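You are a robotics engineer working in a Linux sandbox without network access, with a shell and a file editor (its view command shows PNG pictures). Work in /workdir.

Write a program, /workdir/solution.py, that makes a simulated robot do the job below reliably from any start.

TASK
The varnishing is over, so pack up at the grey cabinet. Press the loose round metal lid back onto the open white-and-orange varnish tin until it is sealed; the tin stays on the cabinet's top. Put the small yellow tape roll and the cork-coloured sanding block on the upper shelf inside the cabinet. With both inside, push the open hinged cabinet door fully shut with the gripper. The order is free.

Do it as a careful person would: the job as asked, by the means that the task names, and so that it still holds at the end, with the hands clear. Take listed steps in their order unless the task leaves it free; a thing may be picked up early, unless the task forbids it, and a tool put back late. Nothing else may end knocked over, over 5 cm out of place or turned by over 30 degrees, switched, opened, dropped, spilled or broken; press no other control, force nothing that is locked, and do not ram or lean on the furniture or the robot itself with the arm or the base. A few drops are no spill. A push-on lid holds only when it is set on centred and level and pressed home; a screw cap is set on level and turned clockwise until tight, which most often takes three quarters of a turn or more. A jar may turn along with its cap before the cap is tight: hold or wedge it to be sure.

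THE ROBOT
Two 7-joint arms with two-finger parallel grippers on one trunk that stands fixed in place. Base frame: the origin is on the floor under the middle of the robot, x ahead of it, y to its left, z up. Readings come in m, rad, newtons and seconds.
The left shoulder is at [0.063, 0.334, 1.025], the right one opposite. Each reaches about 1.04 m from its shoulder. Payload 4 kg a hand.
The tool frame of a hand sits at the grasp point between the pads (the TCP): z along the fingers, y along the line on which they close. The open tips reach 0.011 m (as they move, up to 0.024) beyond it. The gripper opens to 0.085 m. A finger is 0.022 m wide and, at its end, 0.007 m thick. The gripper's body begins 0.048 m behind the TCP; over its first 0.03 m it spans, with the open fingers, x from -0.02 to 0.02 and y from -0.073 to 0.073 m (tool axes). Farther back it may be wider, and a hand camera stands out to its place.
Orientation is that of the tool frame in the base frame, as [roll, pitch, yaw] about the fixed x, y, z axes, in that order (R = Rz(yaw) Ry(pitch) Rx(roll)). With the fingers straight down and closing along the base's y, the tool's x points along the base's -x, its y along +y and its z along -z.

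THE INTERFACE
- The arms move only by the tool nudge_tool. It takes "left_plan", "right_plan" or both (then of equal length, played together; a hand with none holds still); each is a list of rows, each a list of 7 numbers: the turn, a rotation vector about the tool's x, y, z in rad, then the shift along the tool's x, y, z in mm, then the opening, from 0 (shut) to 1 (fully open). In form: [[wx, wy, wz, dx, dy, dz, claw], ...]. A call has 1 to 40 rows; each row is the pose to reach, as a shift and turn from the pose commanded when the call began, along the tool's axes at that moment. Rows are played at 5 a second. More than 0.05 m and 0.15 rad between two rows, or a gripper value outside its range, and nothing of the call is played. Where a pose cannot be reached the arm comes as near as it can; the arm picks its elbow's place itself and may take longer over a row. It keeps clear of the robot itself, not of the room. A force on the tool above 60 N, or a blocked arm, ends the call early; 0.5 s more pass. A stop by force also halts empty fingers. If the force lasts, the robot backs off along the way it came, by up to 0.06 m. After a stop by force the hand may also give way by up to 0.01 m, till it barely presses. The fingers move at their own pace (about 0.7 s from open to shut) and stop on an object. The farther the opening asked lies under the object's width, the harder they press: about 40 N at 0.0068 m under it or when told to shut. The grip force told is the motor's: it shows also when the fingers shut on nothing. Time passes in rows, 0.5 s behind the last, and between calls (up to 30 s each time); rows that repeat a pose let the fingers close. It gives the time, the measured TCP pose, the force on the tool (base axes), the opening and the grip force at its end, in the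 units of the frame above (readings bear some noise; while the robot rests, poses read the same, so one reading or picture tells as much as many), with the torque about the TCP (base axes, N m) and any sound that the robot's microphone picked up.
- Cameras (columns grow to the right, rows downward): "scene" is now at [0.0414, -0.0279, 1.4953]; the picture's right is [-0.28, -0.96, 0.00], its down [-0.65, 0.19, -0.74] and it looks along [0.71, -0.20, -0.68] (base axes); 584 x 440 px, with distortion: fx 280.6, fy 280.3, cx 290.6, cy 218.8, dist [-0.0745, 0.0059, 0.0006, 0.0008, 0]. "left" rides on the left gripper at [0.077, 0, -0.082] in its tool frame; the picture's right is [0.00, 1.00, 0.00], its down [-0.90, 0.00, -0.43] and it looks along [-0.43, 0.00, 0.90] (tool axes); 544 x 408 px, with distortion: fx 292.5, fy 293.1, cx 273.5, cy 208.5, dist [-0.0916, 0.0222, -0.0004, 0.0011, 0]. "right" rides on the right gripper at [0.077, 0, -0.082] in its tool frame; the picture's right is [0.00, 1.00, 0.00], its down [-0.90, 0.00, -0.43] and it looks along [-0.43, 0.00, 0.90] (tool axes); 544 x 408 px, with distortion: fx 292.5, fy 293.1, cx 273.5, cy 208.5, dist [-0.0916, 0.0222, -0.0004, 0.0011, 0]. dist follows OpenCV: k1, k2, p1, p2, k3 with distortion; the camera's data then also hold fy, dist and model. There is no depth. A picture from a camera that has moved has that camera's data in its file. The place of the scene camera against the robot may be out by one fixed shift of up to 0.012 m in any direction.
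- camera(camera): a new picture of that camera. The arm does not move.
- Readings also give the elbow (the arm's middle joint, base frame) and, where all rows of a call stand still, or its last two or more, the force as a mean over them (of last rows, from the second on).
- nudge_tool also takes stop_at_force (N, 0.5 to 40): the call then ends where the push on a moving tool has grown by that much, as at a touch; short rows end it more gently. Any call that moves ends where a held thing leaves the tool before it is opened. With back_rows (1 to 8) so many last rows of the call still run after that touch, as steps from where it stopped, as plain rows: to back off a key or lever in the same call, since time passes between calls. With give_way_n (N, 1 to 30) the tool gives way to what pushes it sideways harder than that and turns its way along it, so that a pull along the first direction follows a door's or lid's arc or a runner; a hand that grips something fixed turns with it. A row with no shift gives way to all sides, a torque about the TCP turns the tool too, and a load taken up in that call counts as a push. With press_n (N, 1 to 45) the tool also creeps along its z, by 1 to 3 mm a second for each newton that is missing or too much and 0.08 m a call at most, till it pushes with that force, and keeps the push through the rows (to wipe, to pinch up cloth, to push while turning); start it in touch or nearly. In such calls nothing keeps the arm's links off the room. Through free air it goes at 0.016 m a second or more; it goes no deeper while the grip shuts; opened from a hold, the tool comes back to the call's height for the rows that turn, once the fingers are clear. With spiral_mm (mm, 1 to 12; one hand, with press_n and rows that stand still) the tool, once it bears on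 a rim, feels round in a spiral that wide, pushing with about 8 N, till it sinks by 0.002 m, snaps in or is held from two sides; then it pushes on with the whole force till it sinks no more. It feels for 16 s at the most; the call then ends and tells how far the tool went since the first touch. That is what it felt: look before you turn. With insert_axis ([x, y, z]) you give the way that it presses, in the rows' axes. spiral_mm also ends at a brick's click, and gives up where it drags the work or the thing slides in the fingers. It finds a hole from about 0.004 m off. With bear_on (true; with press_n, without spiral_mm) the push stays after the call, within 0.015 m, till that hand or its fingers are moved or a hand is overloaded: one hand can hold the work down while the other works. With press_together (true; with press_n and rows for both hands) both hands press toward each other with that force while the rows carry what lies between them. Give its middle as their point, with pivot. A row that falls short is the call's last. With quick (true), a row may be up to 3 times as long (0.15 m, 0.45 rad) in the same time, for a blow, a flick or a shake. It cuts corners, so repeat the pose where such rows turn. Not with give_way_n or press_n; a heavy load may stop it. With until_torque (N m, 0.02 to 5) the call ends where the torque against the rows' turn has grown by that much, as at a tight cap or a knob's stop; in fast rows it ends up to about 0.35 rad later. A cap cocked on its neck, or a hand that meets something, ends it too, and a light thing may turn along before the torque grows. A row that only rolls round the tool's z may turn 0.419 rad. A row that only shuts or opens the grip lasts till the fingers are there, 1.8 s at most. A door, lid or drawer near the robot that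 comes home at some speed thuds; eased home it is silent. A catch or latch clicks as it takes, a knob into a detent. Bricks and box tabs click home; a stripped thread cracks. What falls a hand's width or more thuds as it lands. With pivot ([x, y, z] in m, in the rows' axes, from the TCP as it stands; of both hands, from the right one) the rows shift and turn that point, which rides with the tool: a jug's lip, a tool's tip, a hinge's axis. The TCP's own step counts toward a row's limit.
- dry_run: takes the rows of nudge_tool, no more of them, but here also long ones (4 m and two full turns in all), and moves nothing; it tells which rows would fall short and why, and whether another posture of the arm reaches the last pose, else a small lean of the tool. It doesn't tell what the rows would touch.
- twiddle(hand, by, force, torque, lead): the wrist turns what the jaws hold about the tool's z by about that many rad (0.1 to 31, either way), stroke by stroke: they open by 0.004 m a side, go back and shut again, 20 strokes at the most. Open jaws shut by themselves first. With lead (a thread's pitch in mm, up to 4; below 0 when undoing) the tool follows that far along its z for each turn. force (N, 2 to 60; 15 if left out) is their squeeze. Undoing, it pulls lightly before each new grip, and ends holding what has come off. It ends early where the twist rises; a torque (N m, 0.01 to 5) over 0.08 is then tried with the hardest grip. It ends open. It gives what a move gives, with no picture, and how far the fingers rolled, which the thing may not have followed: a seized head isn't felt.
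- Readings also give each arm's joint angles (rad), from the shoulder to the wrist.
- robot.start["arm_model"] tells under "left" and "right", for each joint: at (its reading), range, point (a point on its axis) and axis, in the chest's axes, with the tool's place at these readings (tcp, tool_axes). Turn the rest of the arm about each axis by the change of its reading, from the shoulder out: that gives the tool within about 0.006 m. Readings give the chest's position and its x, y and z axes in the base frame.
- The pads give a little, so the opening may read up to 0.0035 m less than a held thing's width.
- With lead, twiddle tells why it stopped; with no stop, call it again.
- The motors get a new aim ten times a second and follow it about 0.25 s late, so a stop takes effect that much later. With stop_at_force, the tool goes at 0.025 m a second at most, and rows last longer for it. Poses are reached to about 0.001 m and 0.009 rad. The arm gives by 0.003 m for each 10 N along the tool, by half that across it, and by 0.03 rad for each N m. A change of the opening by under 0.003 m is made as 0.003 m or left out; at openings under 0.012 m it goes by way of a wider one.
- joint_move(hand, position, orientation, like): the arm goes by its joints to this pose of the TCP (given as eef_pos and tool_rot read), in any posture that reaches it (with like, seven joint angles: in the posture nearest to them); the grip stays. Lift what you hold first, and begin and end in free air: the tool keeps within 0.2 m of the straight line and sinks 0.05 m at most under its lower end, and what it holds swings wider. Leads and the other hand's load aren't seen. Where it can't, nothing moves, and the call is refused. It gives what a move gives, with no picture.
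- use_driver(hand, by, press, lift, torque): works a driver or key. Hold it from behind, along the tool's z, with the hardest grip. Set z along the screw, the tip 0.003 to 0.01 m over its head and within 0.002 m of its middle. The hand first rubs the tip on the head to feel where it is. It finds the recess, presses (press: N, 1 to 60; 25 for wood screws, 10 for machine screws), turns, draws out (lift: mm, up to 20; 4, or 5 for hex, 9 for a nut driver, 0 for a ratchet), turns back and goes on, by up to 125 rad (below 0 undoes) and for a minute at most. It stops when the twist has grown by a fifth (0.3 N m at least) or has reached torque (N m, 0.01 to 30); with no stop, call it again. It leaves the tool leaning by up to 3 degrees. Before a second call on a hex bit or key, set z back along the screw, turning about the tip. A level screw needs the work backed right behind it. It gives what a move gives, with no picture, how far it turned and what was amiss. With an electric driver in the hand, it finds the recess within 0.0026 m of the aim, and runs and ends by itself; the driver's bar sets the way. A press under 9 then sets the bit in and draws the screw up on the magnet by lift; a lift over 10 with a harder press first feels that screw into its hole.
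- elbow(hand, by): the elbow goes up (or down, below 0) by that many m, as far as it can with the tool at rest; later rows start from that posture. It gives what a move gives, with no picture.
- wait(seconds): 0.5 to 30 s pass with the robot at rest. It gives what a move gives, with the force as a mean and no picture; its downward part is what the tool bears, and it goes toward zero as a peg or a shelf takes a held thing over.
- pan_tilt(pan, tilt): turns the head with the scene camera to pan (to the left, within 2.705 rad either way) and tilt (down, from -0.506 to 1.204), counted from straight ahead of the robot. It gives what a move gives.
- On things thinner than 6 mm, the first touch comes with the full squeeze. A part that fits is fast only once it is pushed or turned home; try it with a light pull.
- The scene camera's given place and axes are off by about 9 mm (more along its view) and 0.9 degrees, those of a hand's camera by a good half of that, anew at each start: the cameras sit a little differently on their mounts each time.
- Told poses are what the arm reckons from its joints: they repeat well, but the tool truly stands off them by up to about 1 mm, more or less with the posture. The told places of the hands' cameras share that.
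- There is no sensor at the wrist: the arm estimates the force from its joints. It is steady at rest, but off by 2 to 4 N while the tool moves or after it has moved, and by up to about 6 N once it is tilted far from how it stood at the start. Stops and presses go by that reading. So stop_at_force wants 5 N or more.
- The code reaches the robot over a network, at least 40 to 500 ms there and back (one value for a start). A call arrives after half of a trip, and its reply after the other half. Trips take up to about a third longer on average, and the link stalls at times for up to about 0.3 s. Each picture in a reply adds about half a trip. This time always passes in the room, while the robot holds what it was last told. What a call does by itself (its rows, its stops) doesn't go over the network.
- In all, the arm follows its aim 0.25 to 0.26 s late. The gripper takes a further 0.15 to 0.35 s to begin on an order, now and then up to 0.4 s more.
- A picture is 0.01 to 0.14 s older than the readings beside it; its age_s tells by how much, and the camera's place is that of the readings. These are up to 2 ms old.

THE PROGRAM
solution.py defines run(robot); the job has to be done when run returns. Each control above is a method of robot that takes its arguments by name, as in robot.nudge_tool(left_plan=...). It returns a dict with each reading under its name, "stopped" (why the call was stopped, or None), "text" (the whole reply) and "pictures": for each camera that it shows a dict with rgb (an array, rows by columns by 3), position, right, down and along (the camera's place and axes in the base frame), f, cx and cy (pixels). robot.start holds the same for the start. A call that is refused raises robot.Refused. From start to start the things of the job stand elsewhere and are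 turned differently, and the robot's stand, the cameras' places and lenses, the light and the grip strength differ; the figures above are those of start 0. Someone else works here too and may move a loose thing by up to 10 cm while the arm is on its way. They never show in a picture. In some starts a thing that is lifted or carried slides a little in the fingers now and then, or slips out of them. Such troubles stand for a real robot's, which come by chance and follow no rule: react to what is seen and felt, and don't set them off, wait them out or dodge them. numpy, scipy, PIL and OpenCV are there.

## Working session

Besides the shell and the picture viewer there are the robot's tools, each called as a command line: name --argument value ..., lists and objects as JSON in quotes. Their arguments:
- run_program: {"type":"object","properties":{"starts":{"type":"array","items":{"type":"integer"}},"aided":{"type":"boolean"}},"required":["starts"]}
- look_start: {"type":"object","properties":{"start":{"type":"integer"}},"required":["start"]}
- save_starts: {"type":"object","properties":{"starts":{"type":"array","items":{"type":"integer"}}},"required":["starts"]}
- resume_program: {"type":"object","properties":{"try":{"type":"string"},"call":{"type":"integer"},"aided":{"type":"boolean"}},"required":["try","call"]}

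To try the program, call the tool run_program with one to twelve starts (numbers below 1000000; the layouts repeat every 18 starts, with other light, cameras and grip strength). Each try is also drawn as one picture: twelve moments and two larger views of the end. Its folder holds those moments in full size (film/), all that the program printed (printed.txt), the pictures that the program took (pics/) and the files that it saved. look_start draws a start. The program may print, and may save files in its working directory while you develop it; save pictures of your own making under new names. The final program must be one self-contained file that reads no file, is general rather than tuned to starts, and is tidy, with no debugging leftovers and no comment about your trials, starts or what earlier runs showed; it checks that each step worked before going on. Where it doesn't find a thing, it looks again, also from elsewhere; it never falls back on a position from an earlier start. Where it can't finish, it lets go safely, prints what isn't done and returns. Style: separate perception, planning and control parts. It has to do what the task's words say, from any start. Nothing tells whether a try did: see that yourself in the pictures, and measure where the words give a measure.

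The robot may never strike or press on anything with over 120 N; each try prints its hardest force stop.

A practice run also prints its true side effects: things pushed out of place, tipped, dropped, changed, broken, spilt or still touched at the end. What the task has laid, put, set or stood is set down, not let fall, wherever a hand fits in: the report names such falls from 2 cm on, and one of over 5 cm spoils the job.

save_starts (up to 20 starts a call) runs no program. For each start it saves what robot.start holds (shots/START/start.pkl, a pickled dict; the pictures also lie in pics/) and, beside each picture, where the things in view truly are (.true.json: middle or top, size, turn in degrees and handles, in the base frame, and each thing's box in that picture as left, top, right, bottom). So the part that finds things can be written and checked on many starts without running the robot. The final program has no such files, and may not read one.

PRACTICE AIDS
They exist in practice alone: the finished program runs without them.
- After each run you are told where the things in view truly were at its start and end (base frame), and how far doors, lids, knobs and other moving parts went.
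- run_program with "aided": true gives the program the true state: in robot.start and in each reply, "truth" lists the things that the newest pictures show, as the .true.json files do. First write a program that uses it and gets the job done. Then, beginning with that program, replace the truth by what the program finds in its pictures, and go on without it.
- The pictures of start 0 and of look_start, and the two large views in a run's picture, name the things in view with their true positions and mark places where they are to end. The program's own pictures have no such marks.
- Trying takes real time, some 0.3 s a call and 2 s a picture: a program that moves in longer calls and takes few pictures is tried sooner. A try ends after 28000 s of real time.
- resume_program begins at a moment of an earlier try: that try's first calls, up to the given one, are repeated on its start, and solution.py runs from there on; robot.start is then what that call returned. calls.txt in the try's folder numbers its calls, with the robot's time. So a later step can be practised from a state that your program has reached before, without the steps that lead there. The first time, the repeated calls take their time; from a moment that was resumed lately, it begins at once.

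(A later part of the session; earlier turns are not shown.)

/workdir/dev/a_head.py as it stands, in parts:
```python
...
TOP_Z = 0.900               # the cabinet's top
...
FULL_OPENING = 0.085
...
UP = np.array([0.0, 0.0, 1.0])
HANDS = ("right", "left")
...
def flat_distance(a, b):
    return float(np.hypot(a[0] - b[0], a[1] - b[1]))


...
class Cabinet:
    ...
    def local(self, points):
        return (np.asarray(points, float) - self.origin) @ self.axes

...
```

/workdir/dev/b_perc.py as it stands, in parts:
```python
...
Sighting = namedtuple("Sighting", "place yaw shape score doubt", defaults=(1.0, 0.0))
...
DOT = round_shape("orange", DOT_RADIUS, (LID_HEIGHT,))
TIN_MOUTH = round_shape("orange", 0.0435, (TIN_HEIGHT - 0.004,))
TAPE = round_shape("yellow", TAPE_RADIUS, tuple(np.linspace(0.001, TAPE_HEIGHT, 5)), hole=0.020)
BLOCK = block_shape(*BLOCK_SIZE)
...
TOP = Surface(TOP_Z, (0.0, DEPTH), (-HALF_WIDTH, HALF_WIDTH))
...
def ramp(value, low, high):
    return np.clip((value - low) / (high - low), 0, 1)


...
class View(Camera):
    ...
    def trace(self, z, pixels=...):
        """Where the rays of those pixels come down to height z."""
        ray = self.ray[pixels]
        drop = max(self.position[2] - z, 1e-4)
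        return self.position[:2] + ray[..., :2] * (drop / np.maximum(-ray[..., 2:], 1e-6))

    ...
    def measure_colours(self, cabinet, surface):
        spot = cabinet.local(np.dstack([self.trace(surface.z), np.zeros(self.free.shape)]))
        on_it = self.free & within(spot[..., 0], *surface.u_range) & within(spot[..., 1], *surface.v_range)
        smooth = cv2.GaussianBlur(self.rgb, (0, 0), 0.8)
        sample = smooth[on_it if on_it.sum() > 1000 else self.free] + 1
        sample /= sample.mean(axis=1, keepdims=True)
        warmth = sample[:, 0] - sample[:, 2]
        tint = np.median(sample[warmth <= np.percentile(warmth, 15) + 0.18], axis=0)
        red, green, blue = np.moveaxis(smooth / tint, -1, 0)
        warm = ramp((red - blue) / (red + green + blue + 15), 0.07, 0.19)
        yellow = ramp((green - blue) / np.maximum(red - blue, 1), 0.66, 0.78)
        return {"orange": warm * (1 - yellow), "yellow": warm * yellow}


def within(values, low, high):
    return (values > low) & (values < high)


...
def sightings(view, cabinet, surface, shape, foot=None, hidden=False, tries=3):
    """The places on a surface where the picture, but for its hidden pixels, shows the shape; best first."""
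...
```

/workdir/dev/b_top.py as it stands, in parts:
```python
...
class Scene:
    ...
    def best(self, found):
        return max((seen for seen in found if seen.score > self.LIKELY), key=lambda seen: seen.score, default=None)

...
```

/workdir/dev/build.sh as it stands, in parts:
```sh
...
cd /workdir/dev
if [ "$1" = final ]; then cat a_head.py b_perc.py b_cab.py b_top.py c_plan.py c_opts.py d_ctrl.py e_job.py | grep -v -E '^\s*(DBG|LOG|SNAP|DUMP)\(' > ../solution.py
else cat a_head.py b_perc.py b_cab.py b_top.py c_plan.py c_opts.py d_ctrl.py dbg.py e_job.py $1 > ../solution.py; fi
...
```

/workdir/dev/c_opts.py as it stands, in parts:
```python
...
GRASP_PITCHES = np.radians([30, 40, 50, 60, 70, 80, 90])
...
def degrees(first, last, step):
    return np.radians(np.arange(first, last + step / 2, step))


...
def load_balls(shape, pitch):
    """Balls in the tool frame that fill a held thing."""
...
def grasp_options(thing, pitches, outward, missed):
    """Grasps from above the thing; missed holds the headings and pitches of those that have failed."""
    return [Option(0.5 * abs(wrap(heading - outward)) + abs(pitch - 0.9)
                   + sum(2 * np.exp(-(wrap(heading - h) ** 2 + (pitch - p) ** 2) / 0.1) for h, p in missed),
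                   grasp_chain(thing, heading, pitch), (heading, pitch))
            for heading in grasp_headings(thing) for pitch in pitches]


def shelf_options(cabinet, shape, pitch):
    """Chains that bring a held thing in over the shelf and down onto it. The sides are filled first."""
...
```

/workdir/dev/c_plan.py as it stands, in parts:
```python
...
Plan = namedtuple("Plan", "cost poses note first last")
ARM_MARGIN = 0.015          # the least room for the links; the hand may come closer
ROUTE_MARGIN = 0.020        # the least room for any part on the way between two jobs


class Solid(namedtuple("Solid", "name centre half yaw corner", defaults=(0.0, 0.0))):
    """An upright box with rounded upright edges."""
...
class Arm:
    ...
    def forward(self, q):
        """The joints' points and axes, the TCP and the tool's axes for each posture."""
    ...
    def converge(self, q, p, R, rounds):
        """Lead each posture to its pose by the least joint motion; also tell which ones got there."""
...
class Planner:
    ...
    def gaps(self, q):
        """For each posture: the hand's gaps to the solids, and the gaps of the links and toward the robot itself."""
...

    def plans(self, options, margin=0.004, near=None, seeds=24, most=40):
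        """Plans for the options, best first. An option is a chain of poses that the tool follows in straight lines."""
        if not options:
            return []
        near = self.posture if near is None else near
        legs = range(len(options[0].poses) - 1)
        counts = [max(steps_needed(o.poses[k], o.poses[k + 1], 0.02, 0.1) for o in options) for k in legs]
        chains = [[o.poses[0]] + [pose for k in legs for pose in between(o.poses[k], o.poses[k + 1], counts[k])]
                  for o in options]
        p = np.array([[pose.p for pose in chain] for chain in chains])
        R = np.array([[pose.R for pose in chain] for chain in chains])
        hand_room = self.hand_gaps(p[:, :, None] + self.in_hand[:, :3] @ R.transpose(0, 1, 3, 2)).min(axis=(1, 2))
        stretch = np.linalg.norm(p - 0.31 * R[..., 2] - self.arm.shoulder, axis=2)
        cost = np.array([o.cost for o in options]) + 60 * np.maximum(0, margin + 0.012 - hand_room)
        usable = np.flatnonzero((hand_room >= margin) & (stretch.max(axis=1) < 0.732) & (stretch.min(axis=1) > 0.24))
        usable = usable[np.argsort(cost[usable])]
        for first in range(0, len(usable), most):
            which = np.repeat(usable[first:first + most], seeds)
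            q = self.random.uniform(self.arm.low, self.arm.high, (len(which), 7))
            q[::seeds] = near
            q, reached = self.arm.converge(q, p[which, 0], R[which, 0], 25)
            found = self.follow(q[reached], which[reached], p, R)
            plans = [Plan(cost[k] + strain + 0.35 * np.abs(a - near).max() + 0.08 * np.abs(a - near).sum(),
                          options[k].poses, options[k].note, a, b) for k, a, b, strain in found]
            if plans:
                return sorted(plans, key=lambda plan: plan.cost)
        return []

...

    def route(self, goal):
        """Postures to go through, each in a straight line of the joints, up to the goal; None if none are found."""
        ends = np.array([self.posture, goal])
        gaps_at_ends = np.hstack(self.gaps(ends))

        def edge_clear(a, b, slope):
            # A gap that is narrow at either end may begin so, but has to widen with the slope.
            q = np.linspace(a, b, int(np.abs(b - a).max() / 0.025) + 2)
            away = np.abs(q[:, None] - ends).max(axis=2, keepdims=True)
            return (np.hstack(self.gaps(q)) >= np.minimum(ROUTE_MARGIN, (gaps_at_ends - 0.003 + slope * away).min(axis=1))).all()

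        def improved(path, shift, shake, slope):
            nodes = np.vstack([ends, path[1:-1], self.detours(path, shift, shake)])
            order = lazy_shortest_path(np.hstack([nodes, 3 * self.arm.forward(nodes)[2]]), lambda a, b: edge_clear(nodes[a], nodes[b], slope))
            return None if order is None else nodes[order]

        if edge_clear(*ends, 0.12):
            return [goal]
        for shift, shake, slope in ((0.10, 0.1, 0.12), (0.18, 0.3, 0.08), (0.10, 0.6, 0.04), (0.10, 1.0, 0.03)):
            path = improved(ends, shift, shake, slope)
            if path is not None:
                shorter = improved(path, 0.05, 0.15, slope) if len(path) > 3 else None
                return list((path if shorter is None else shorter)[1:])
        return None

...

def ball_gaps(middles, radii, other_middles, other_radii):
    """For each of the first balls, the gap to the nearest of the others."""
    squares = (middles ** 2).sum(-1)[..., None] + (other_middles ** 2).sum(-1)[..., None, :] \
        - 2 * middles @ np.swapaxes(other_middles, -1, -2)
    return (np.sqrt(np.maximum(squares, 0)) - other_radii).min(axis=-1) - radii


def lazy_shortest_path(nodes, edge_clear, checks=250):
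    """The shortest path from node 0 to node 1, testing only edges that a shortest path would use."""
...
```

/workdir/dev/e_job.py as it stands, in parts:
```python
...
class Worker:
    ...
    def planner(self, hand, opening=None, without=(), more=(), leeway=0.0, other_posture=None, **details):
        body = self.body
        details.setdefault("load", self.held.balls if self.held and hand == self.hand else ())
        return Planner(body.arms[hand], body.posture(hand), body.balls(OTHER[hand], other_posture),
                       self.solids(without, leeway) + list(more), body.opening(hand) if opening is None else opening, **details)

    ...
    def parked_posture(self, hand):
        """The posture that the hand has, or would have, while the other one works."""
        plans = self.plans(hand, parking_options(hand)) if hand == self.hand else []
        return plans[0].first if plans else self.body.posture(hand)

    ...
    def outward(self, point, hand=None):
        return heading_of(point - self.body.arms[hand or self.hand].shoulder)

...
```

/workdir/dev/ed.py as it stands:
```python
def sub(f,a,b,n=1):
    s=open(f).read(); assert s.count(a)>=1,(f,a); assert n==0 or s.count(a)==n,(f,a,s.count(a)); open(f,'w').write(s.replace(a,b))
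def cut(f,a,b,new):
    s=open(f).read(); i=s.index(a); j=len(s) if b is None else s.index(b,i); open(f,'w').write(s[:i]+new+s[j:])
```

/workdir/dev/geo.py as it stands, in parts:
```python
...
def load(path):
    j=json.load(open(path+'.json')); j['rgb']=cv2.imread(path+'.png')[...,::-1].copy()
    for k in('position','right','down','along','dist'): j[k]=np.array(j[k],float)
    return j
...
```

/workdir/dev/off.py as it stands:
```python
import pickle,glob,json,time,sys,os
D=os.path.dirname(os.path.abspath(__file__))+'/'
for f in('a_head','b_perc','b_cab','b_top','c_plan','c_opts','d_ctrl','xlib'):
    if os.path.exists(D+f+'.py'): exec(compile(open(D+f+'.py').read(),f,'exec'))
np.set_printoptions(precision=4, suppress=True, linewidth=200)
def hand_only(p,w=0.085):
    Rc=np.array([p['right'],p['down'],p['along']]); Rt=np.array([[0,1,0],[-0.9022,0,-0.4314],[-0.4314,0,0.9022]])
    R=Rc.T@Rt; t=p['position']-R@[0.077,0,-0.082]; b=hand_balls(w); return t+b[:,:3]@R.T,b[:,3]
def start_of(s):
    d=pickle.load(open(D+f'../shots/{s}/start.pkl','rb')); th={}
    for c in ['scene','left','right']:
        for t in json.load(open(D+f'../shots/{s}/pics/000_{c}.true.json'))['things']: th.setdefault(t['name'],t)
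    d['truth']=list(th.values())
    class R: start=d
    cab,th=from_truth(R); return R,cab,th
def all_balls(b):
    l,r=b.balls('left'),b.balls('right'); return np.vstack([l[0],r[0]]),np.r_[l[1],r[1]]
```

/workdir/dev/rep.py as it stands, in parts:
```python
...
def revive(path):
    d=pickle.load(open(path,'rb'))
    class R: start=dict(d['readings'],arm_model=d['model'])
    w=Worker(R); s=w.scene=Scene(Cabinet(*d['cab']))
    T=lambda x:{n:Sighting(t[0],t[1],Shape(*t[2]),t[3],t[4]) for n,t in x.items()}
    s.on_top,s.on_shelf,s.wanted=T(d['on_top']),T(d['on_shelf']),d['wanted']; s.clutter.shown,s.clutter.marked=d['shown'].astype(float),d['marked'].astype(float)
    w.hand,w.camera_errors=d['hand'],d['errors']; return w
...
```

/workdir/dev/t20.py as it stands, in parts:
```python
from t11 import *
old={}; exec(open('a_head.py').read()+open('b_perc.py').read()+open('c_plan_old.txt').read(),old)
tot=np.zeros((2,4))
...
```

View /tmp/m.png

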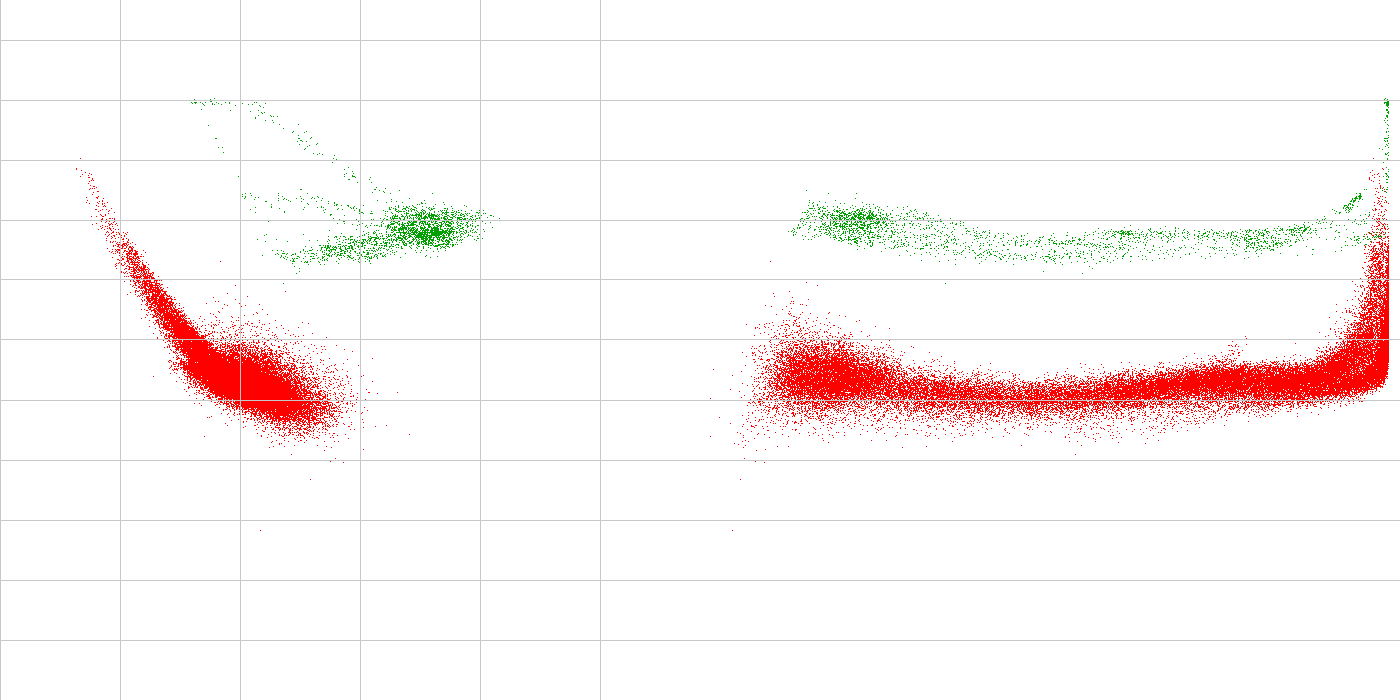

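```bash
cd /workdir/dev && nproc && python - <<'E'
from ed import *
cut('b_perc.py','''        warmth = sample[:, 0] - sample[:, 2]''','''def within''','''        cast = sample[:, 0] - sample[:, 2]
        tint = np.median(sample[cast <= np.percentile(cast, 15) + 0.18], axis=0)
        red, green, blue = np.moveaxis(smooth / tint, -1, 0)
        warmth, hue = (red - blue) / (red + green + blue + 15), (green - blue) / np.maximum(red - blue, 1)
        washed_out = ramp(smooth[..., 0], 232, 250)     # there, orange looks paler and yellower than it is
        warm = ramp(warmth * (1 + 0.7 * washed_out), 0.07, 0.19)
        yellow = ramp(hue - 2.5 * washed_out * np.maximum(0, 0.2 - warmth), 0.66, 0.78)
        return {"orange": warm * (1 - yellow), "yellow": warm * yellow}


''')
E
cat > t29.py <<'E'
import os; os.environ['OMP_NUM_THREADS']='1'; os.environ['OPENBLAS_NUM_THREADS']='1'
from rep import *
from PIL import Image
from multiprocessing import Pool
cv2.setNumThreads(1)
class Old(View):
    def measure_colours(self, cabinet, surface):
        spot = cabinet.local(np.dstack([self.trace(surface.z), np.zeros(self.free.shape)]))
        on_it = self.free & within(spot[..., 0], *surface.u_range) & within(spot[..., 1], *surface.v_range)
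        smooth = cv2.GaussianBlur(self.rgb, (0, 0), 0.8)
        sample = smooth[on_it if on_it.sum() > 300 else self.free] + 1
        tint = np.median(sample / sample.mean(axis=1, keepdims=True), axis=0)
        red, green, blue = np.moveaxis(smooth / tint, -1, 0)
        warm = ramp((red - blue) / (red + green + blue + 15), 0.07, 0.19)
        yellow = ramp((green - blue) / np.maximum(red - blue, 1), 0.66, 0.78)
        return {"orange": warm * (1 - yellow), "yellow": warm * yellow}
def job(d):
    w=revive(sorted(glob.glob(d+'/dump*.pkl'),key=os.path.getmtime)[-1]); out=[]
    for f in sorted(glob.glob(d+'/pics/*_[lr]*.png'))[2:34:2]:
        p=json.load(open(f[:-3]+'json')); p['rgb']=np.array(Image.open(f).convert('RGB')); h='left' if 'left' in f else 'right'
        if p['position'][2]<0.98: continue
        vs=[C(p,w.camera_errors.get(h,np.zeros(6)),hand_only(p)) for C in (Old,View)]
        for n,sh in (('lid',DOT),('tape',TAPE),('block',BLOCK),('tin',TIN_MOUTH)):
            g=[max(sightings(v,w.scene.cabinet,TOP,sh),key=lambda s:s.score,default=None) for v in vs]
            sc=[x.score if x else 0 for x in g]
            if max(sc)>0.72: out.append((f[8:],n,*sc,flat_distance(g[0].place,g[1].place) if all(g) else -1))
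    return out
if __name__=='__main__':
    R=sum(Pool(os.cpu_count()).map(job,sorted(glob.glob('../runs/021_start*')+glob.glob('../runs/015_start*'))),[])
    for n in('lid','tape','block','tin'):
        a=np.array([r[2:] for r in R if r[1]==n]); print(n,len(a),a[:,:2].mean(0),(a[:,:2]>0.72).sum(0))
    for r in R:
        if abs(r[2]-r[3])>0.06: print(r[0],r[1],np.round(r[2:],3))
E
time python t29.py
```

```text
2
lid 213 [0.9277 0.9398] [208 212]
tape 121 [0.8977 0.8975] [121 121]
block 170 [0.8285 0.9008] [148 170]
tin 75 [0.8175 0.8398] [73 75]
015_start36/pics/007_right.png block [0.83  0.926 0.   ]
015_start36/pics/142_right.png lid [0.673 0.974 0.   ]
015_start38/pics/021_right.png lid [0.499 0.942 0.102]
015_start38/pics/021_right.png block [0.581 0.939 0.002]
015_start38/pics/042_right.png block [0.354 0.734 0.   ]
015_start39/pics/042_right.png lid [0.817 0.979 0.   ]
015_start39/pics/076_right.png block [0.472 0.953 0.001]
015_start39/pics/083_right.png block [0.551 0.929 0.   ]
015_start39/pics/087_right.png block [0.53  0.909 0.005]
015_start39/pics/101_right.png lid [0.655 0.989 0.   ]
015_start40/pics/015_right.png block [0.852 0.918 0.001]
015_start41/pics/096_left.png lid [0.85  0.949 0.   ]
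015_start46/pics/006_right.png block [0.76  0.909 0.002]
015_start46/pics/022_right.png lid [0.483 0.873 0.349]
015_start46/pics/048_left.png block [0.802 0.949 0.   ]
015_start47/pics/110_left.png block [ 0.     0.985 -1.   ]
015_start47/pics/114_left.png block [0.445 0.951 0.003]
015_start47/pics/119_left.png block [ 0.     0.968 -1.   ]
021_start38/pics/021_right.png lid [0.497 0.946 0.102]
021_start38/pics/021_right.png block [0.584 0.941 0.004]
021_start38/pics/068_left.png lid [0.918 0.982 0.   ]
021_start38/pics/084_left.png block [0.891 0.971 0.   ]
021_start38/pics/097_right.png lid [0.893 0.982 0.   ]
021_start47/pics/108_left.png block [ 0.     0.752 -1.   ]
021_start47/pics/108_left.png tin [ 0.     0.789 -1.   ]
021_start48/pics/010_right.png block [0.667 0.752 0.   ]
021_start49/pics/005_right.png block [0.858 0.934 0.   ]
021_start49/pics/093_left.png block [ 0.    0.74 -1.  ]
021_start49/pics/093_left.png tin [ 0.     0.852 -1.   ]
021_start50/pics/015_right.png block [0.38  0.882 0.009]
021_start50/pics/032_left.png lid [0.887 0.98  0.   ]
021_start50/pics/032_left.png block [0.338 0.933 0.02 ]
021_start50/pics/042_left.png block [0.853 0.949 0.521]
021_start50/pics/077_right.png block [0.34  0.903 0.011]
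021_start50/pics/083_right.png block [0.339 0.897 0.018]
021_start50/pics/099_right.png block [0.499 0.894 0.001]
021_start50/pics/111_right.png block [0.518 0.846 0.   ]
021_start52/pics/094_left.png lid [0.854 0.951 0.002]
021_start53/pics/005_right.png block [0.844 0.916 0.   ]
021_start53/pics/015_right.png block [0.716 0.936 0.638]
021_start53/pics/084_right.png lid [0.727 0.476 0.122]
021_start53/pics/084_right.png block [0.539 0.967 0.001]
021_start53/pics/094_left.png block [0.876 0.984 0.   ]
021_start53/pics/115_left.png lid [0.776 0.948 0.001]
021_start53/pics/115_left.png block [0.267 0.958 0.028]
real	2m41.265s
user	4m51.300s
sys	0m1.269s
```

```bash
cd /workdir/dev && python - <<'E'
from ed import *
sub('c_plan.py','''ROUTE_MARGIN = 0.020        # the least room for any part on the way between two jobs
''','''ROUTE_MARGIN = 0.020        # the least room for any part on the way between two jobs
CARRY_TILT = 0.3            # how far a steadily carried thing may tilt
CARRY_RISE = 0.09           # and how far it may rise over the higher end of its way
''')
sub('c_plan.py','''    def plans(self, options, margin=0.004, near=None, seeds=24, most=40):''','''    def plans(self, options, margin=0.004, seeds=24, most=40):''')
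sub('c_plan.py','''        near = self.posture if near is None else near
''','')
sub('c_plan.py','q[::seeds] = near','q[::seeds] = self.posture')
cut('c_plan.py','            plans = [Plan(cost[k] + strain','        return []\n\n    def follow','''            plans = [Plan(cost[k] + strain, options[k].poses, options[k].note, a, b) for k, a, b, strain in found]
            if plans:
                return sorted(plans, key=lambda plan: plan.cost + effort(plan.first, self.posture))
''')
cut('c_plan.py','    def route(self, goal):','def ball_gaps','''    def route(self, goal, start=None, sway=np.inf, known=()):
        """Postures to go through, each in a straight line of the joints, up to the goal; None if none are found.

        sway is how many times the steady carry's tilt and rise the tool may have; known are postures worth trying.
        """
        ends = np.array([self.posture if start is None else start, goal])
        gaps_at_ends, (_, _, end_points, (axes, _)) = np.hstack(self.gaps(ends)), self.arm.forward(ends)

        def steady(q):
            _, _, tcp, tool = self.arm.forward(q)
            tilt = np.arccos(np.clip(tool[:, 2] @ axes[2], -1, 1))
            return (tilt < sway * CARRY_TILT) & (tcp[:, 2] < end_points[:, 2].max() + sway * CARRY_RISE)

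        def edge_clear(a, b, slope):
            # A gap that is narrow at either end may begin so, but has to widen with the slope.
            q = np.linspace(a, b, int(np.abs(b - a).max() / 0.025) + 2)
            needed = (gaps_at_ends - 0.003 + slope * np.abs(q[:, None] - ends).max(axis=2, keepdims=True)).min(axis=1)
            return steady(q).all() and (np.hstack(self.gaps(q)) >= np.minimum(ROUTE_MARGIN, needed)).all()

        def improved(path, shift, shake, slope):
            q = self.detours(path, shift, shake, axes if np.isfinite(sway) else None)
            nodes = np.vstack([ends, path[1:-1], q[steady(q)][:140]])
            order = lazy_shortest_path(np.hstack([nodes, 3 * self.arm.forward(nodes)[2]]), lambda a, b: edge_clear(nodes[a], nodes[b], slope))
            return None if order is None else nodes[order]

        path = np.vstack([ends[0], *known[:-1], goal])
        if all(edge_clear(a, b, 0.03 if len(known) else 0.12) for a, b in zip(path, path[1:])):
            return list(path[1:])
        for shift, shake, slope in ((0.10, 0.1, 0.12), (0.18, 0.3, 0.08), (0.10, 0.6, 0.04), (0.10, 1.0, 0.03)):
            found = improved(path, shift, shake, slope)
            if found is not None:
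                shorter = improved(found, 0.05, 0.15, slope) if len(found) > 3 else None
                return list((found if shorter is None else shorter)[1:])
        return None

    def detours(self, path, shift, shake, axes, count=700):
        """Free postures round a path, with the joints shaken and the tool shifted by about so much.

        If axes are given, the tool is as level in them as in those axes.
        """
        along = self.random.uniform(-0.1, len(path) - 0.9, count)
        q = np.column_stack([np.interp(along, np.arange(len(path)), joint) for joint in path.T])
        q += self.random.normal(size=q.shape) * shake * self.random.uniform(0.3, 1.2, (count, 1))
        _, _, tcp, tool = self.arm.forward(q)
        if axes is not None:
            turn = tool @ axes.T
            tool = Rotation.from_rotvec(np.outer(np.arctan2(turn[:, 1, 0] - turn[:, 0, 1], turn[:, 0, 0] + turn[:, 1, 1]), UP)).as_matrix() @ axes
        q = self.arm.converge(q, tcp + self.random.normal(size=tcp.shape) * shift, tool, 4)[0]
        q = q[((q > self.arm.low + 0.1) & (q < self.arm.high - 0.1)).all(axis=1)]
        return q[np.hstack(self.gaps(q)).min(axis=1) > ROUTE_MARGIN + 0.01]


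def effort(a, b):
    """What it costs to go from one posture to another."""
    return 0.35 * np.abs(a - b).max(axis=-1) + 0.08 * np.abs(a - b).sum(axis=-1)


''')
E
cat > scenes.py <<'E'
import os,re; os.environ['OMP_NUM_THREADS']='1'; os.environ['OPENBLAS_NUM_THREADS']='1'
from rep import *
def scene_of(d):
    w=revive(sorted(glob.glob(d+'/dump*.pkl'),key=os.path.getmtime)[-1]); s=w.scene; s.cabinet.door=np.radians(100); s.on_shelf={}; s.on_top={}
    SH=dict(tin=TIN_MOUTH,lid=DOT,tape=TAPE,block=BLOCK); best={}
    for l in open(d+'/log.txt'):
        for n,x,y,a,dd in re.findall(r'(tin|lid|tape|block)\((\S+) (\S+) (\S+) s\S+ d(\d+)\)',l):
            if n not in best or best[n]>3: best[n]=int(dd); s.on_top[n]=Sighting(np.array([float(x),float(y),TOP_Z]),np.radians(float(a)),SH[n],1,int(dd)/1000)
    for h in HANDS:
        w.hand=h; w.body.readings[h+'_joint angles']=w.parked_posture(h); w.body.readings[h+'_gripper_width']=0.085
    return w
RUNS=sorted(glob.glob('../runs/015_start*'))+['../runs/021_start%d'%k for k in range(48,54)]
E
cat > t30.py <<'E'
from scenes import *
from multiprocessing import Pool
def job(d):
    w=scene_of(d); s=w.scene; out=''
    for n in('tape','block'):
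        th=s.on_top[n]
        for h in HANDS:
            t=time.time(); pairs=[]
            for pitch in GRASP_PITCHES[:4]:
                G=w.plans(h,grasp_options(th,[pitch],w.outward(th.place,h),[]),leeways=(0,0.015),opening=FULL_OPENING,without=(n,),touch=('top',))
                if not G: continue
                load=load_balls(th.shape,pitch)
                S=w.plans(h,shelf_options(s.cabinet,th.shape,pitch),opening=FULL_OPENING,touch=('shelf',),load=load)
                if not S: continue
                C=np.array([g.cost for g in G])[:,None]+np.array([x.cost for x in S])+2*effort(np.array([g.first for g in G])[:,None],np.array([x.first for x in S]))
                i,j=np.unravel_index(C.argmin(),C.shape); pairs.append((C.min(),pitch,G[i],S[j],load))
            pairs.sort(key=lambda p:p[0]); line='%s %5s %5s t%.0f'%(d[-2:],n,h,time.time()-t)
            for c,pitch,g,x,load in pairs[:2]:
                t=time.time(); r=w.planner(h,opening=0.062,without=(n,),load=load).route(x.first,g.first,1.0)
                L=0
                if r: P=np.array([g.first]+r); q=np.vstack([np.linspace(a,b,20) for a,b in zip(P,P[1:])]); L=np.linalg.norm(np.diff(w.body.arms[h].forward(q)[2],axis=0),axis=1).sum()
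                line+=' | p%.0f c%.1f dq%.1f %s L%.2f t%.0f'%(np.degrees(pitch),c,np.abs(g.first-x.first).max(),r and len(r),L,time.time()-t)
            out+=line+'\n'
    print(out,end='',flush=True)
if __name__=='__main__': Pool(2).map(job,RUNS,1)
E
time python t30.py
```

```text
36  tape right t1 | p50 c3.4 dq1.5 5 L1.21 t3
36  tape  left t0
36 block right t2 | p40 c2.0 dq1.2 3 L0.95 t4 | p30 c2.1 dq1.2 4 L0.90 t5
36 block  left t2 | p50 c2.3 dq1.0 4 L0.91 t5 | p40 c2.5 dq0.8 4 L0.98 t5
37  tape right t3 | p50 c2.0 dq1.3 4 L1.02 t5 | p40 c2.0 dq1.4 4 L0.88 t4
37  tape  left t2 | p40 c2.1 dq0.7 2 L0.85 t2 | p50 c2.5 dq0.7 3 L0.81 t3
37 block right t3 | p40 c1.5 dq0.9 3 L0.87 t4 | p30 c1.6 dq0.9 4 L1.00 t4
37 block  left t1 | p40 c2.3 dq1.1 2 L0.72 t1 | p30 c2.4 dq1.1 3 L0.72 t2
38  tape right t3 | p50 c1.2 dq0.9 4 L0.74 t4 | p40 c1.4 dq1.0 5 L0.74 t4
38  tape  left t2 | p50 c1.3 dq0.8 3 L0.65 t3 | p40 c1.6 dq1.0 2 L0.66 t1
38 block right t0
38 block  left t2 | p50 c2.1 dq0.9 3 L0.78 t3 | p40 c2.3 dq0.9 3 L0.74 t2
39  tape right t2 | p40 c2.3 dq1.5 4 L1.35 t3 | p30 c2.9 dq1.8 None L0.00 t6
39  tape  left t0
39 block right t3 | p50 c1.7 dq1.3 3 L1.11 t8 | p30 c1.8 dq1.2 3 L0.76 t5
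39 block  left t2
41  tape right t3 | p50 c1.1 dq0.9 3 L0.72 t4 | p40 c1.3 dq0.9 2 L0.74 t2
41  tape  left t3 | p50 c1.3 dq0.6 2 L0.65 t2 | p40 c1.5 dq1.1 2 L0.63 t1
41 block right t0
41 block  left t1 | p50 c4.1 dq2.1 4 L1.09 t2 | p60 c4.9 dq2.8 4 L0.82 t1
40  tape right t2 | p40 c1.9 dq1.8 3 L0.96 t6 | p30 c2.3 dq1.7 4 L1.08 t7
40  tape  left t2 | p40 c1.5 dq1.0 3 L0.85 t3 | p30 c2.0 dq1.0 3 L0.81 t3
40 block right t3 | p50 c1.9 dq1.0 2 L0.89 t3 | p30 c2.5 dq1.3 3 L0.81 t5
40 block  left t2 | p40 c2.5 dq0.8 3 L0.66 t2 | p50 c2.5 dq1.1 2 L0.71 t3
42  tape right t2 | p40 c1.5 dq1.1 3 L0.81 t3 | p50 c1.6 dq1.1 4 L0.81 t4
42  tape  left t2 | p50 c1.4 dq0.7 3 L0.74 t3 | p40 c1.7 dq0.8 3 L0.72 t3
42 block right t0
42 block  left t1 | p50 c2.6 dq1.0 3 L1.02 t5
44  tape right t3 | p50 c1.0 dq0.7 2 L0.73 t2 | p40 c1.2 dq0.8 2 L0.61 t1
44  tape  left t3 | p50 c1.2 dq0.6 2 L0.60 t0 | p40 c1.6 dq0.6 2 L0.58 t1
44 block right t0
44 block  left t1 | p60 c4.0 dq2.0 5 L1.17 t3
43  tape right t1 | p30 c3.0 dq1.9 None L0.00 t5 | p40 c3.1 dq2.0 4 L1.14 t6
43  tape  left t2 | p50 c1.8 dq0.7 3 L0.96 t3 | p40 c2.0 dq0.9 4 L0.91 t4
43 block right t3 | p50 c1.6 dq0.8 3 L0.76 t4 | p40 c1.8 dq1.2 3 L0.87 t5
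43 block  left t2 | p50 c3.4 dq1.4 2 L0.69 t2 | p60 c3.6 dq1.5 2 L0.77 t2
45  tape right t3 | p50 c1.2 dq0.9 2 L0.56 t2 | p30 c1.4 dq0.9 2 L0.60 t2
45  tape  left t3 | p50 c1.2 dq0.7 2 L0.53 t0 | p40 c1.4 dq0.9 2 L0.54 t0
45 block right t0
45 block  left t3 | p50 c1.9 dq0.8 2 L0.82 t4 | p40 c2.2 dq1.0 3 L0.81 t4
46  tape right t1 | p40 c1.7 dq1.5 3 L0.71 t4 | p30 c1.7 dq1.2 3 L0.78 t3
46  tape  left t1
46 block right t0
46 block  left t1
47  tape right t2 | p50 c1.5 dq0.9 3 L0.69 t3 | p40 c1.7 dq1.1 3 L0.62 t4
47  tape  left t2 | p50 c1.6 dq1.0 2 L0.63 t1 | p40 c1.7 dq1.0 2 L0.66 t1
47 block right t0
47 block  left t1 | p50 c3.4 dq0.9 4 L0.76 t3 | p40 c3.9 dq0.8 4 L0.77 t2
48  tape right t1 | p40 c2.1 dq1.8 4 L0.99 t6 | p30 c2.6 dq1.6 3 L0.83 t6
48  tape  left t3 | p50 c1.6 dq1.1 4 L0.81 t3 | p40 c1.6 dq1.0 3 L0.84 t3
48 block right t3 | p40 c1.8 dq1.3 3 L0.84 t4 | p50 c1.8 dq1.6 3 L0.84 t5
48 block  left t3 | p40 c1.9 dq1.2 2 L0.78 t1 | p30 c2.0 dq1.2 2 L0.81 t2
49  tape right t2 | p40 c2.2 dq2.1 None L0.00 t4 | p30 c2.7 dq1.7 4 L1.04 t3
49  tape  left t2 | p50 c2.2 dq1.0 5 L0.94 t4 | p40 c2.3 dq0.9 4 L0.90 t3
49 block right t0
49 block  left t2 | p50 c3.5 dq1.0 3 L0.80 t3 | p60 c4.0 dq1.1 3 L0.88 t3
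51  tape right t2 | p50 c1.1 dq0.7 3 L0.78 t4 | p40 c1.2 dq0.8 2 L0.77 t2
51  tape  left t2 | p50 c1.8 dq0.8 2 L0.61 t0 | p40 c1.8 dq0.6 3 L0.58 t2
51 block right t0 | p60 c3.0 dq1.4 3 L0.86 t4
51 block  left t0 | p60 c6.3 dq2.7 None L0.00 t1
50  tape right t2 | p40 c2.2 dq1.5 None L0.00 t3 | p30 c2.8 dq2.3 4 L1.17 t6
50  tape  left t1 | p40 c2.2 dq1.0 3 L1.06 t3 | p30 c2.2 dq1.1 3 L1.07 t4
50 block right t1 | p60 c3.2 dq1.3 3 L0.71 t4
50 block  left t1 | p40 c4.8 dq2.3 2 L0.88 t0 | p50 c4.9 dq2.5 2 L0.94 t0
52  tape right t2 | p50 c2.3 dq1.9 3 L0.89 t5 | p40 c2.3 dq1.5 4 L0.95 t4
52  tape  left t2 | p40 c1.7 dq1.3 3 L0.91 t3 | p50 c2.0 dq1.3 3 L0.84 t4
52 block right t0
52 block  left t3 | p50 c2.1 dq0.8 3 L0.97 t4 | p40 c2.2 dq0.8 2 L0.94 t2
53  tape right t0
53  tape  left t3 | p30 c1.8 dq1.1 3 L0.93 t4 | p50 c2.0 dq0.9 3 L1.11 t6
53 block right t0
53 block  left t3 | p50 c2.2 dq0.8 2 L0.81 t4 | p40 c2.3 dq0.8 2 L0.82 t5
real	3m59.026s
user	7m45.714s
sys	0m1.360s
```

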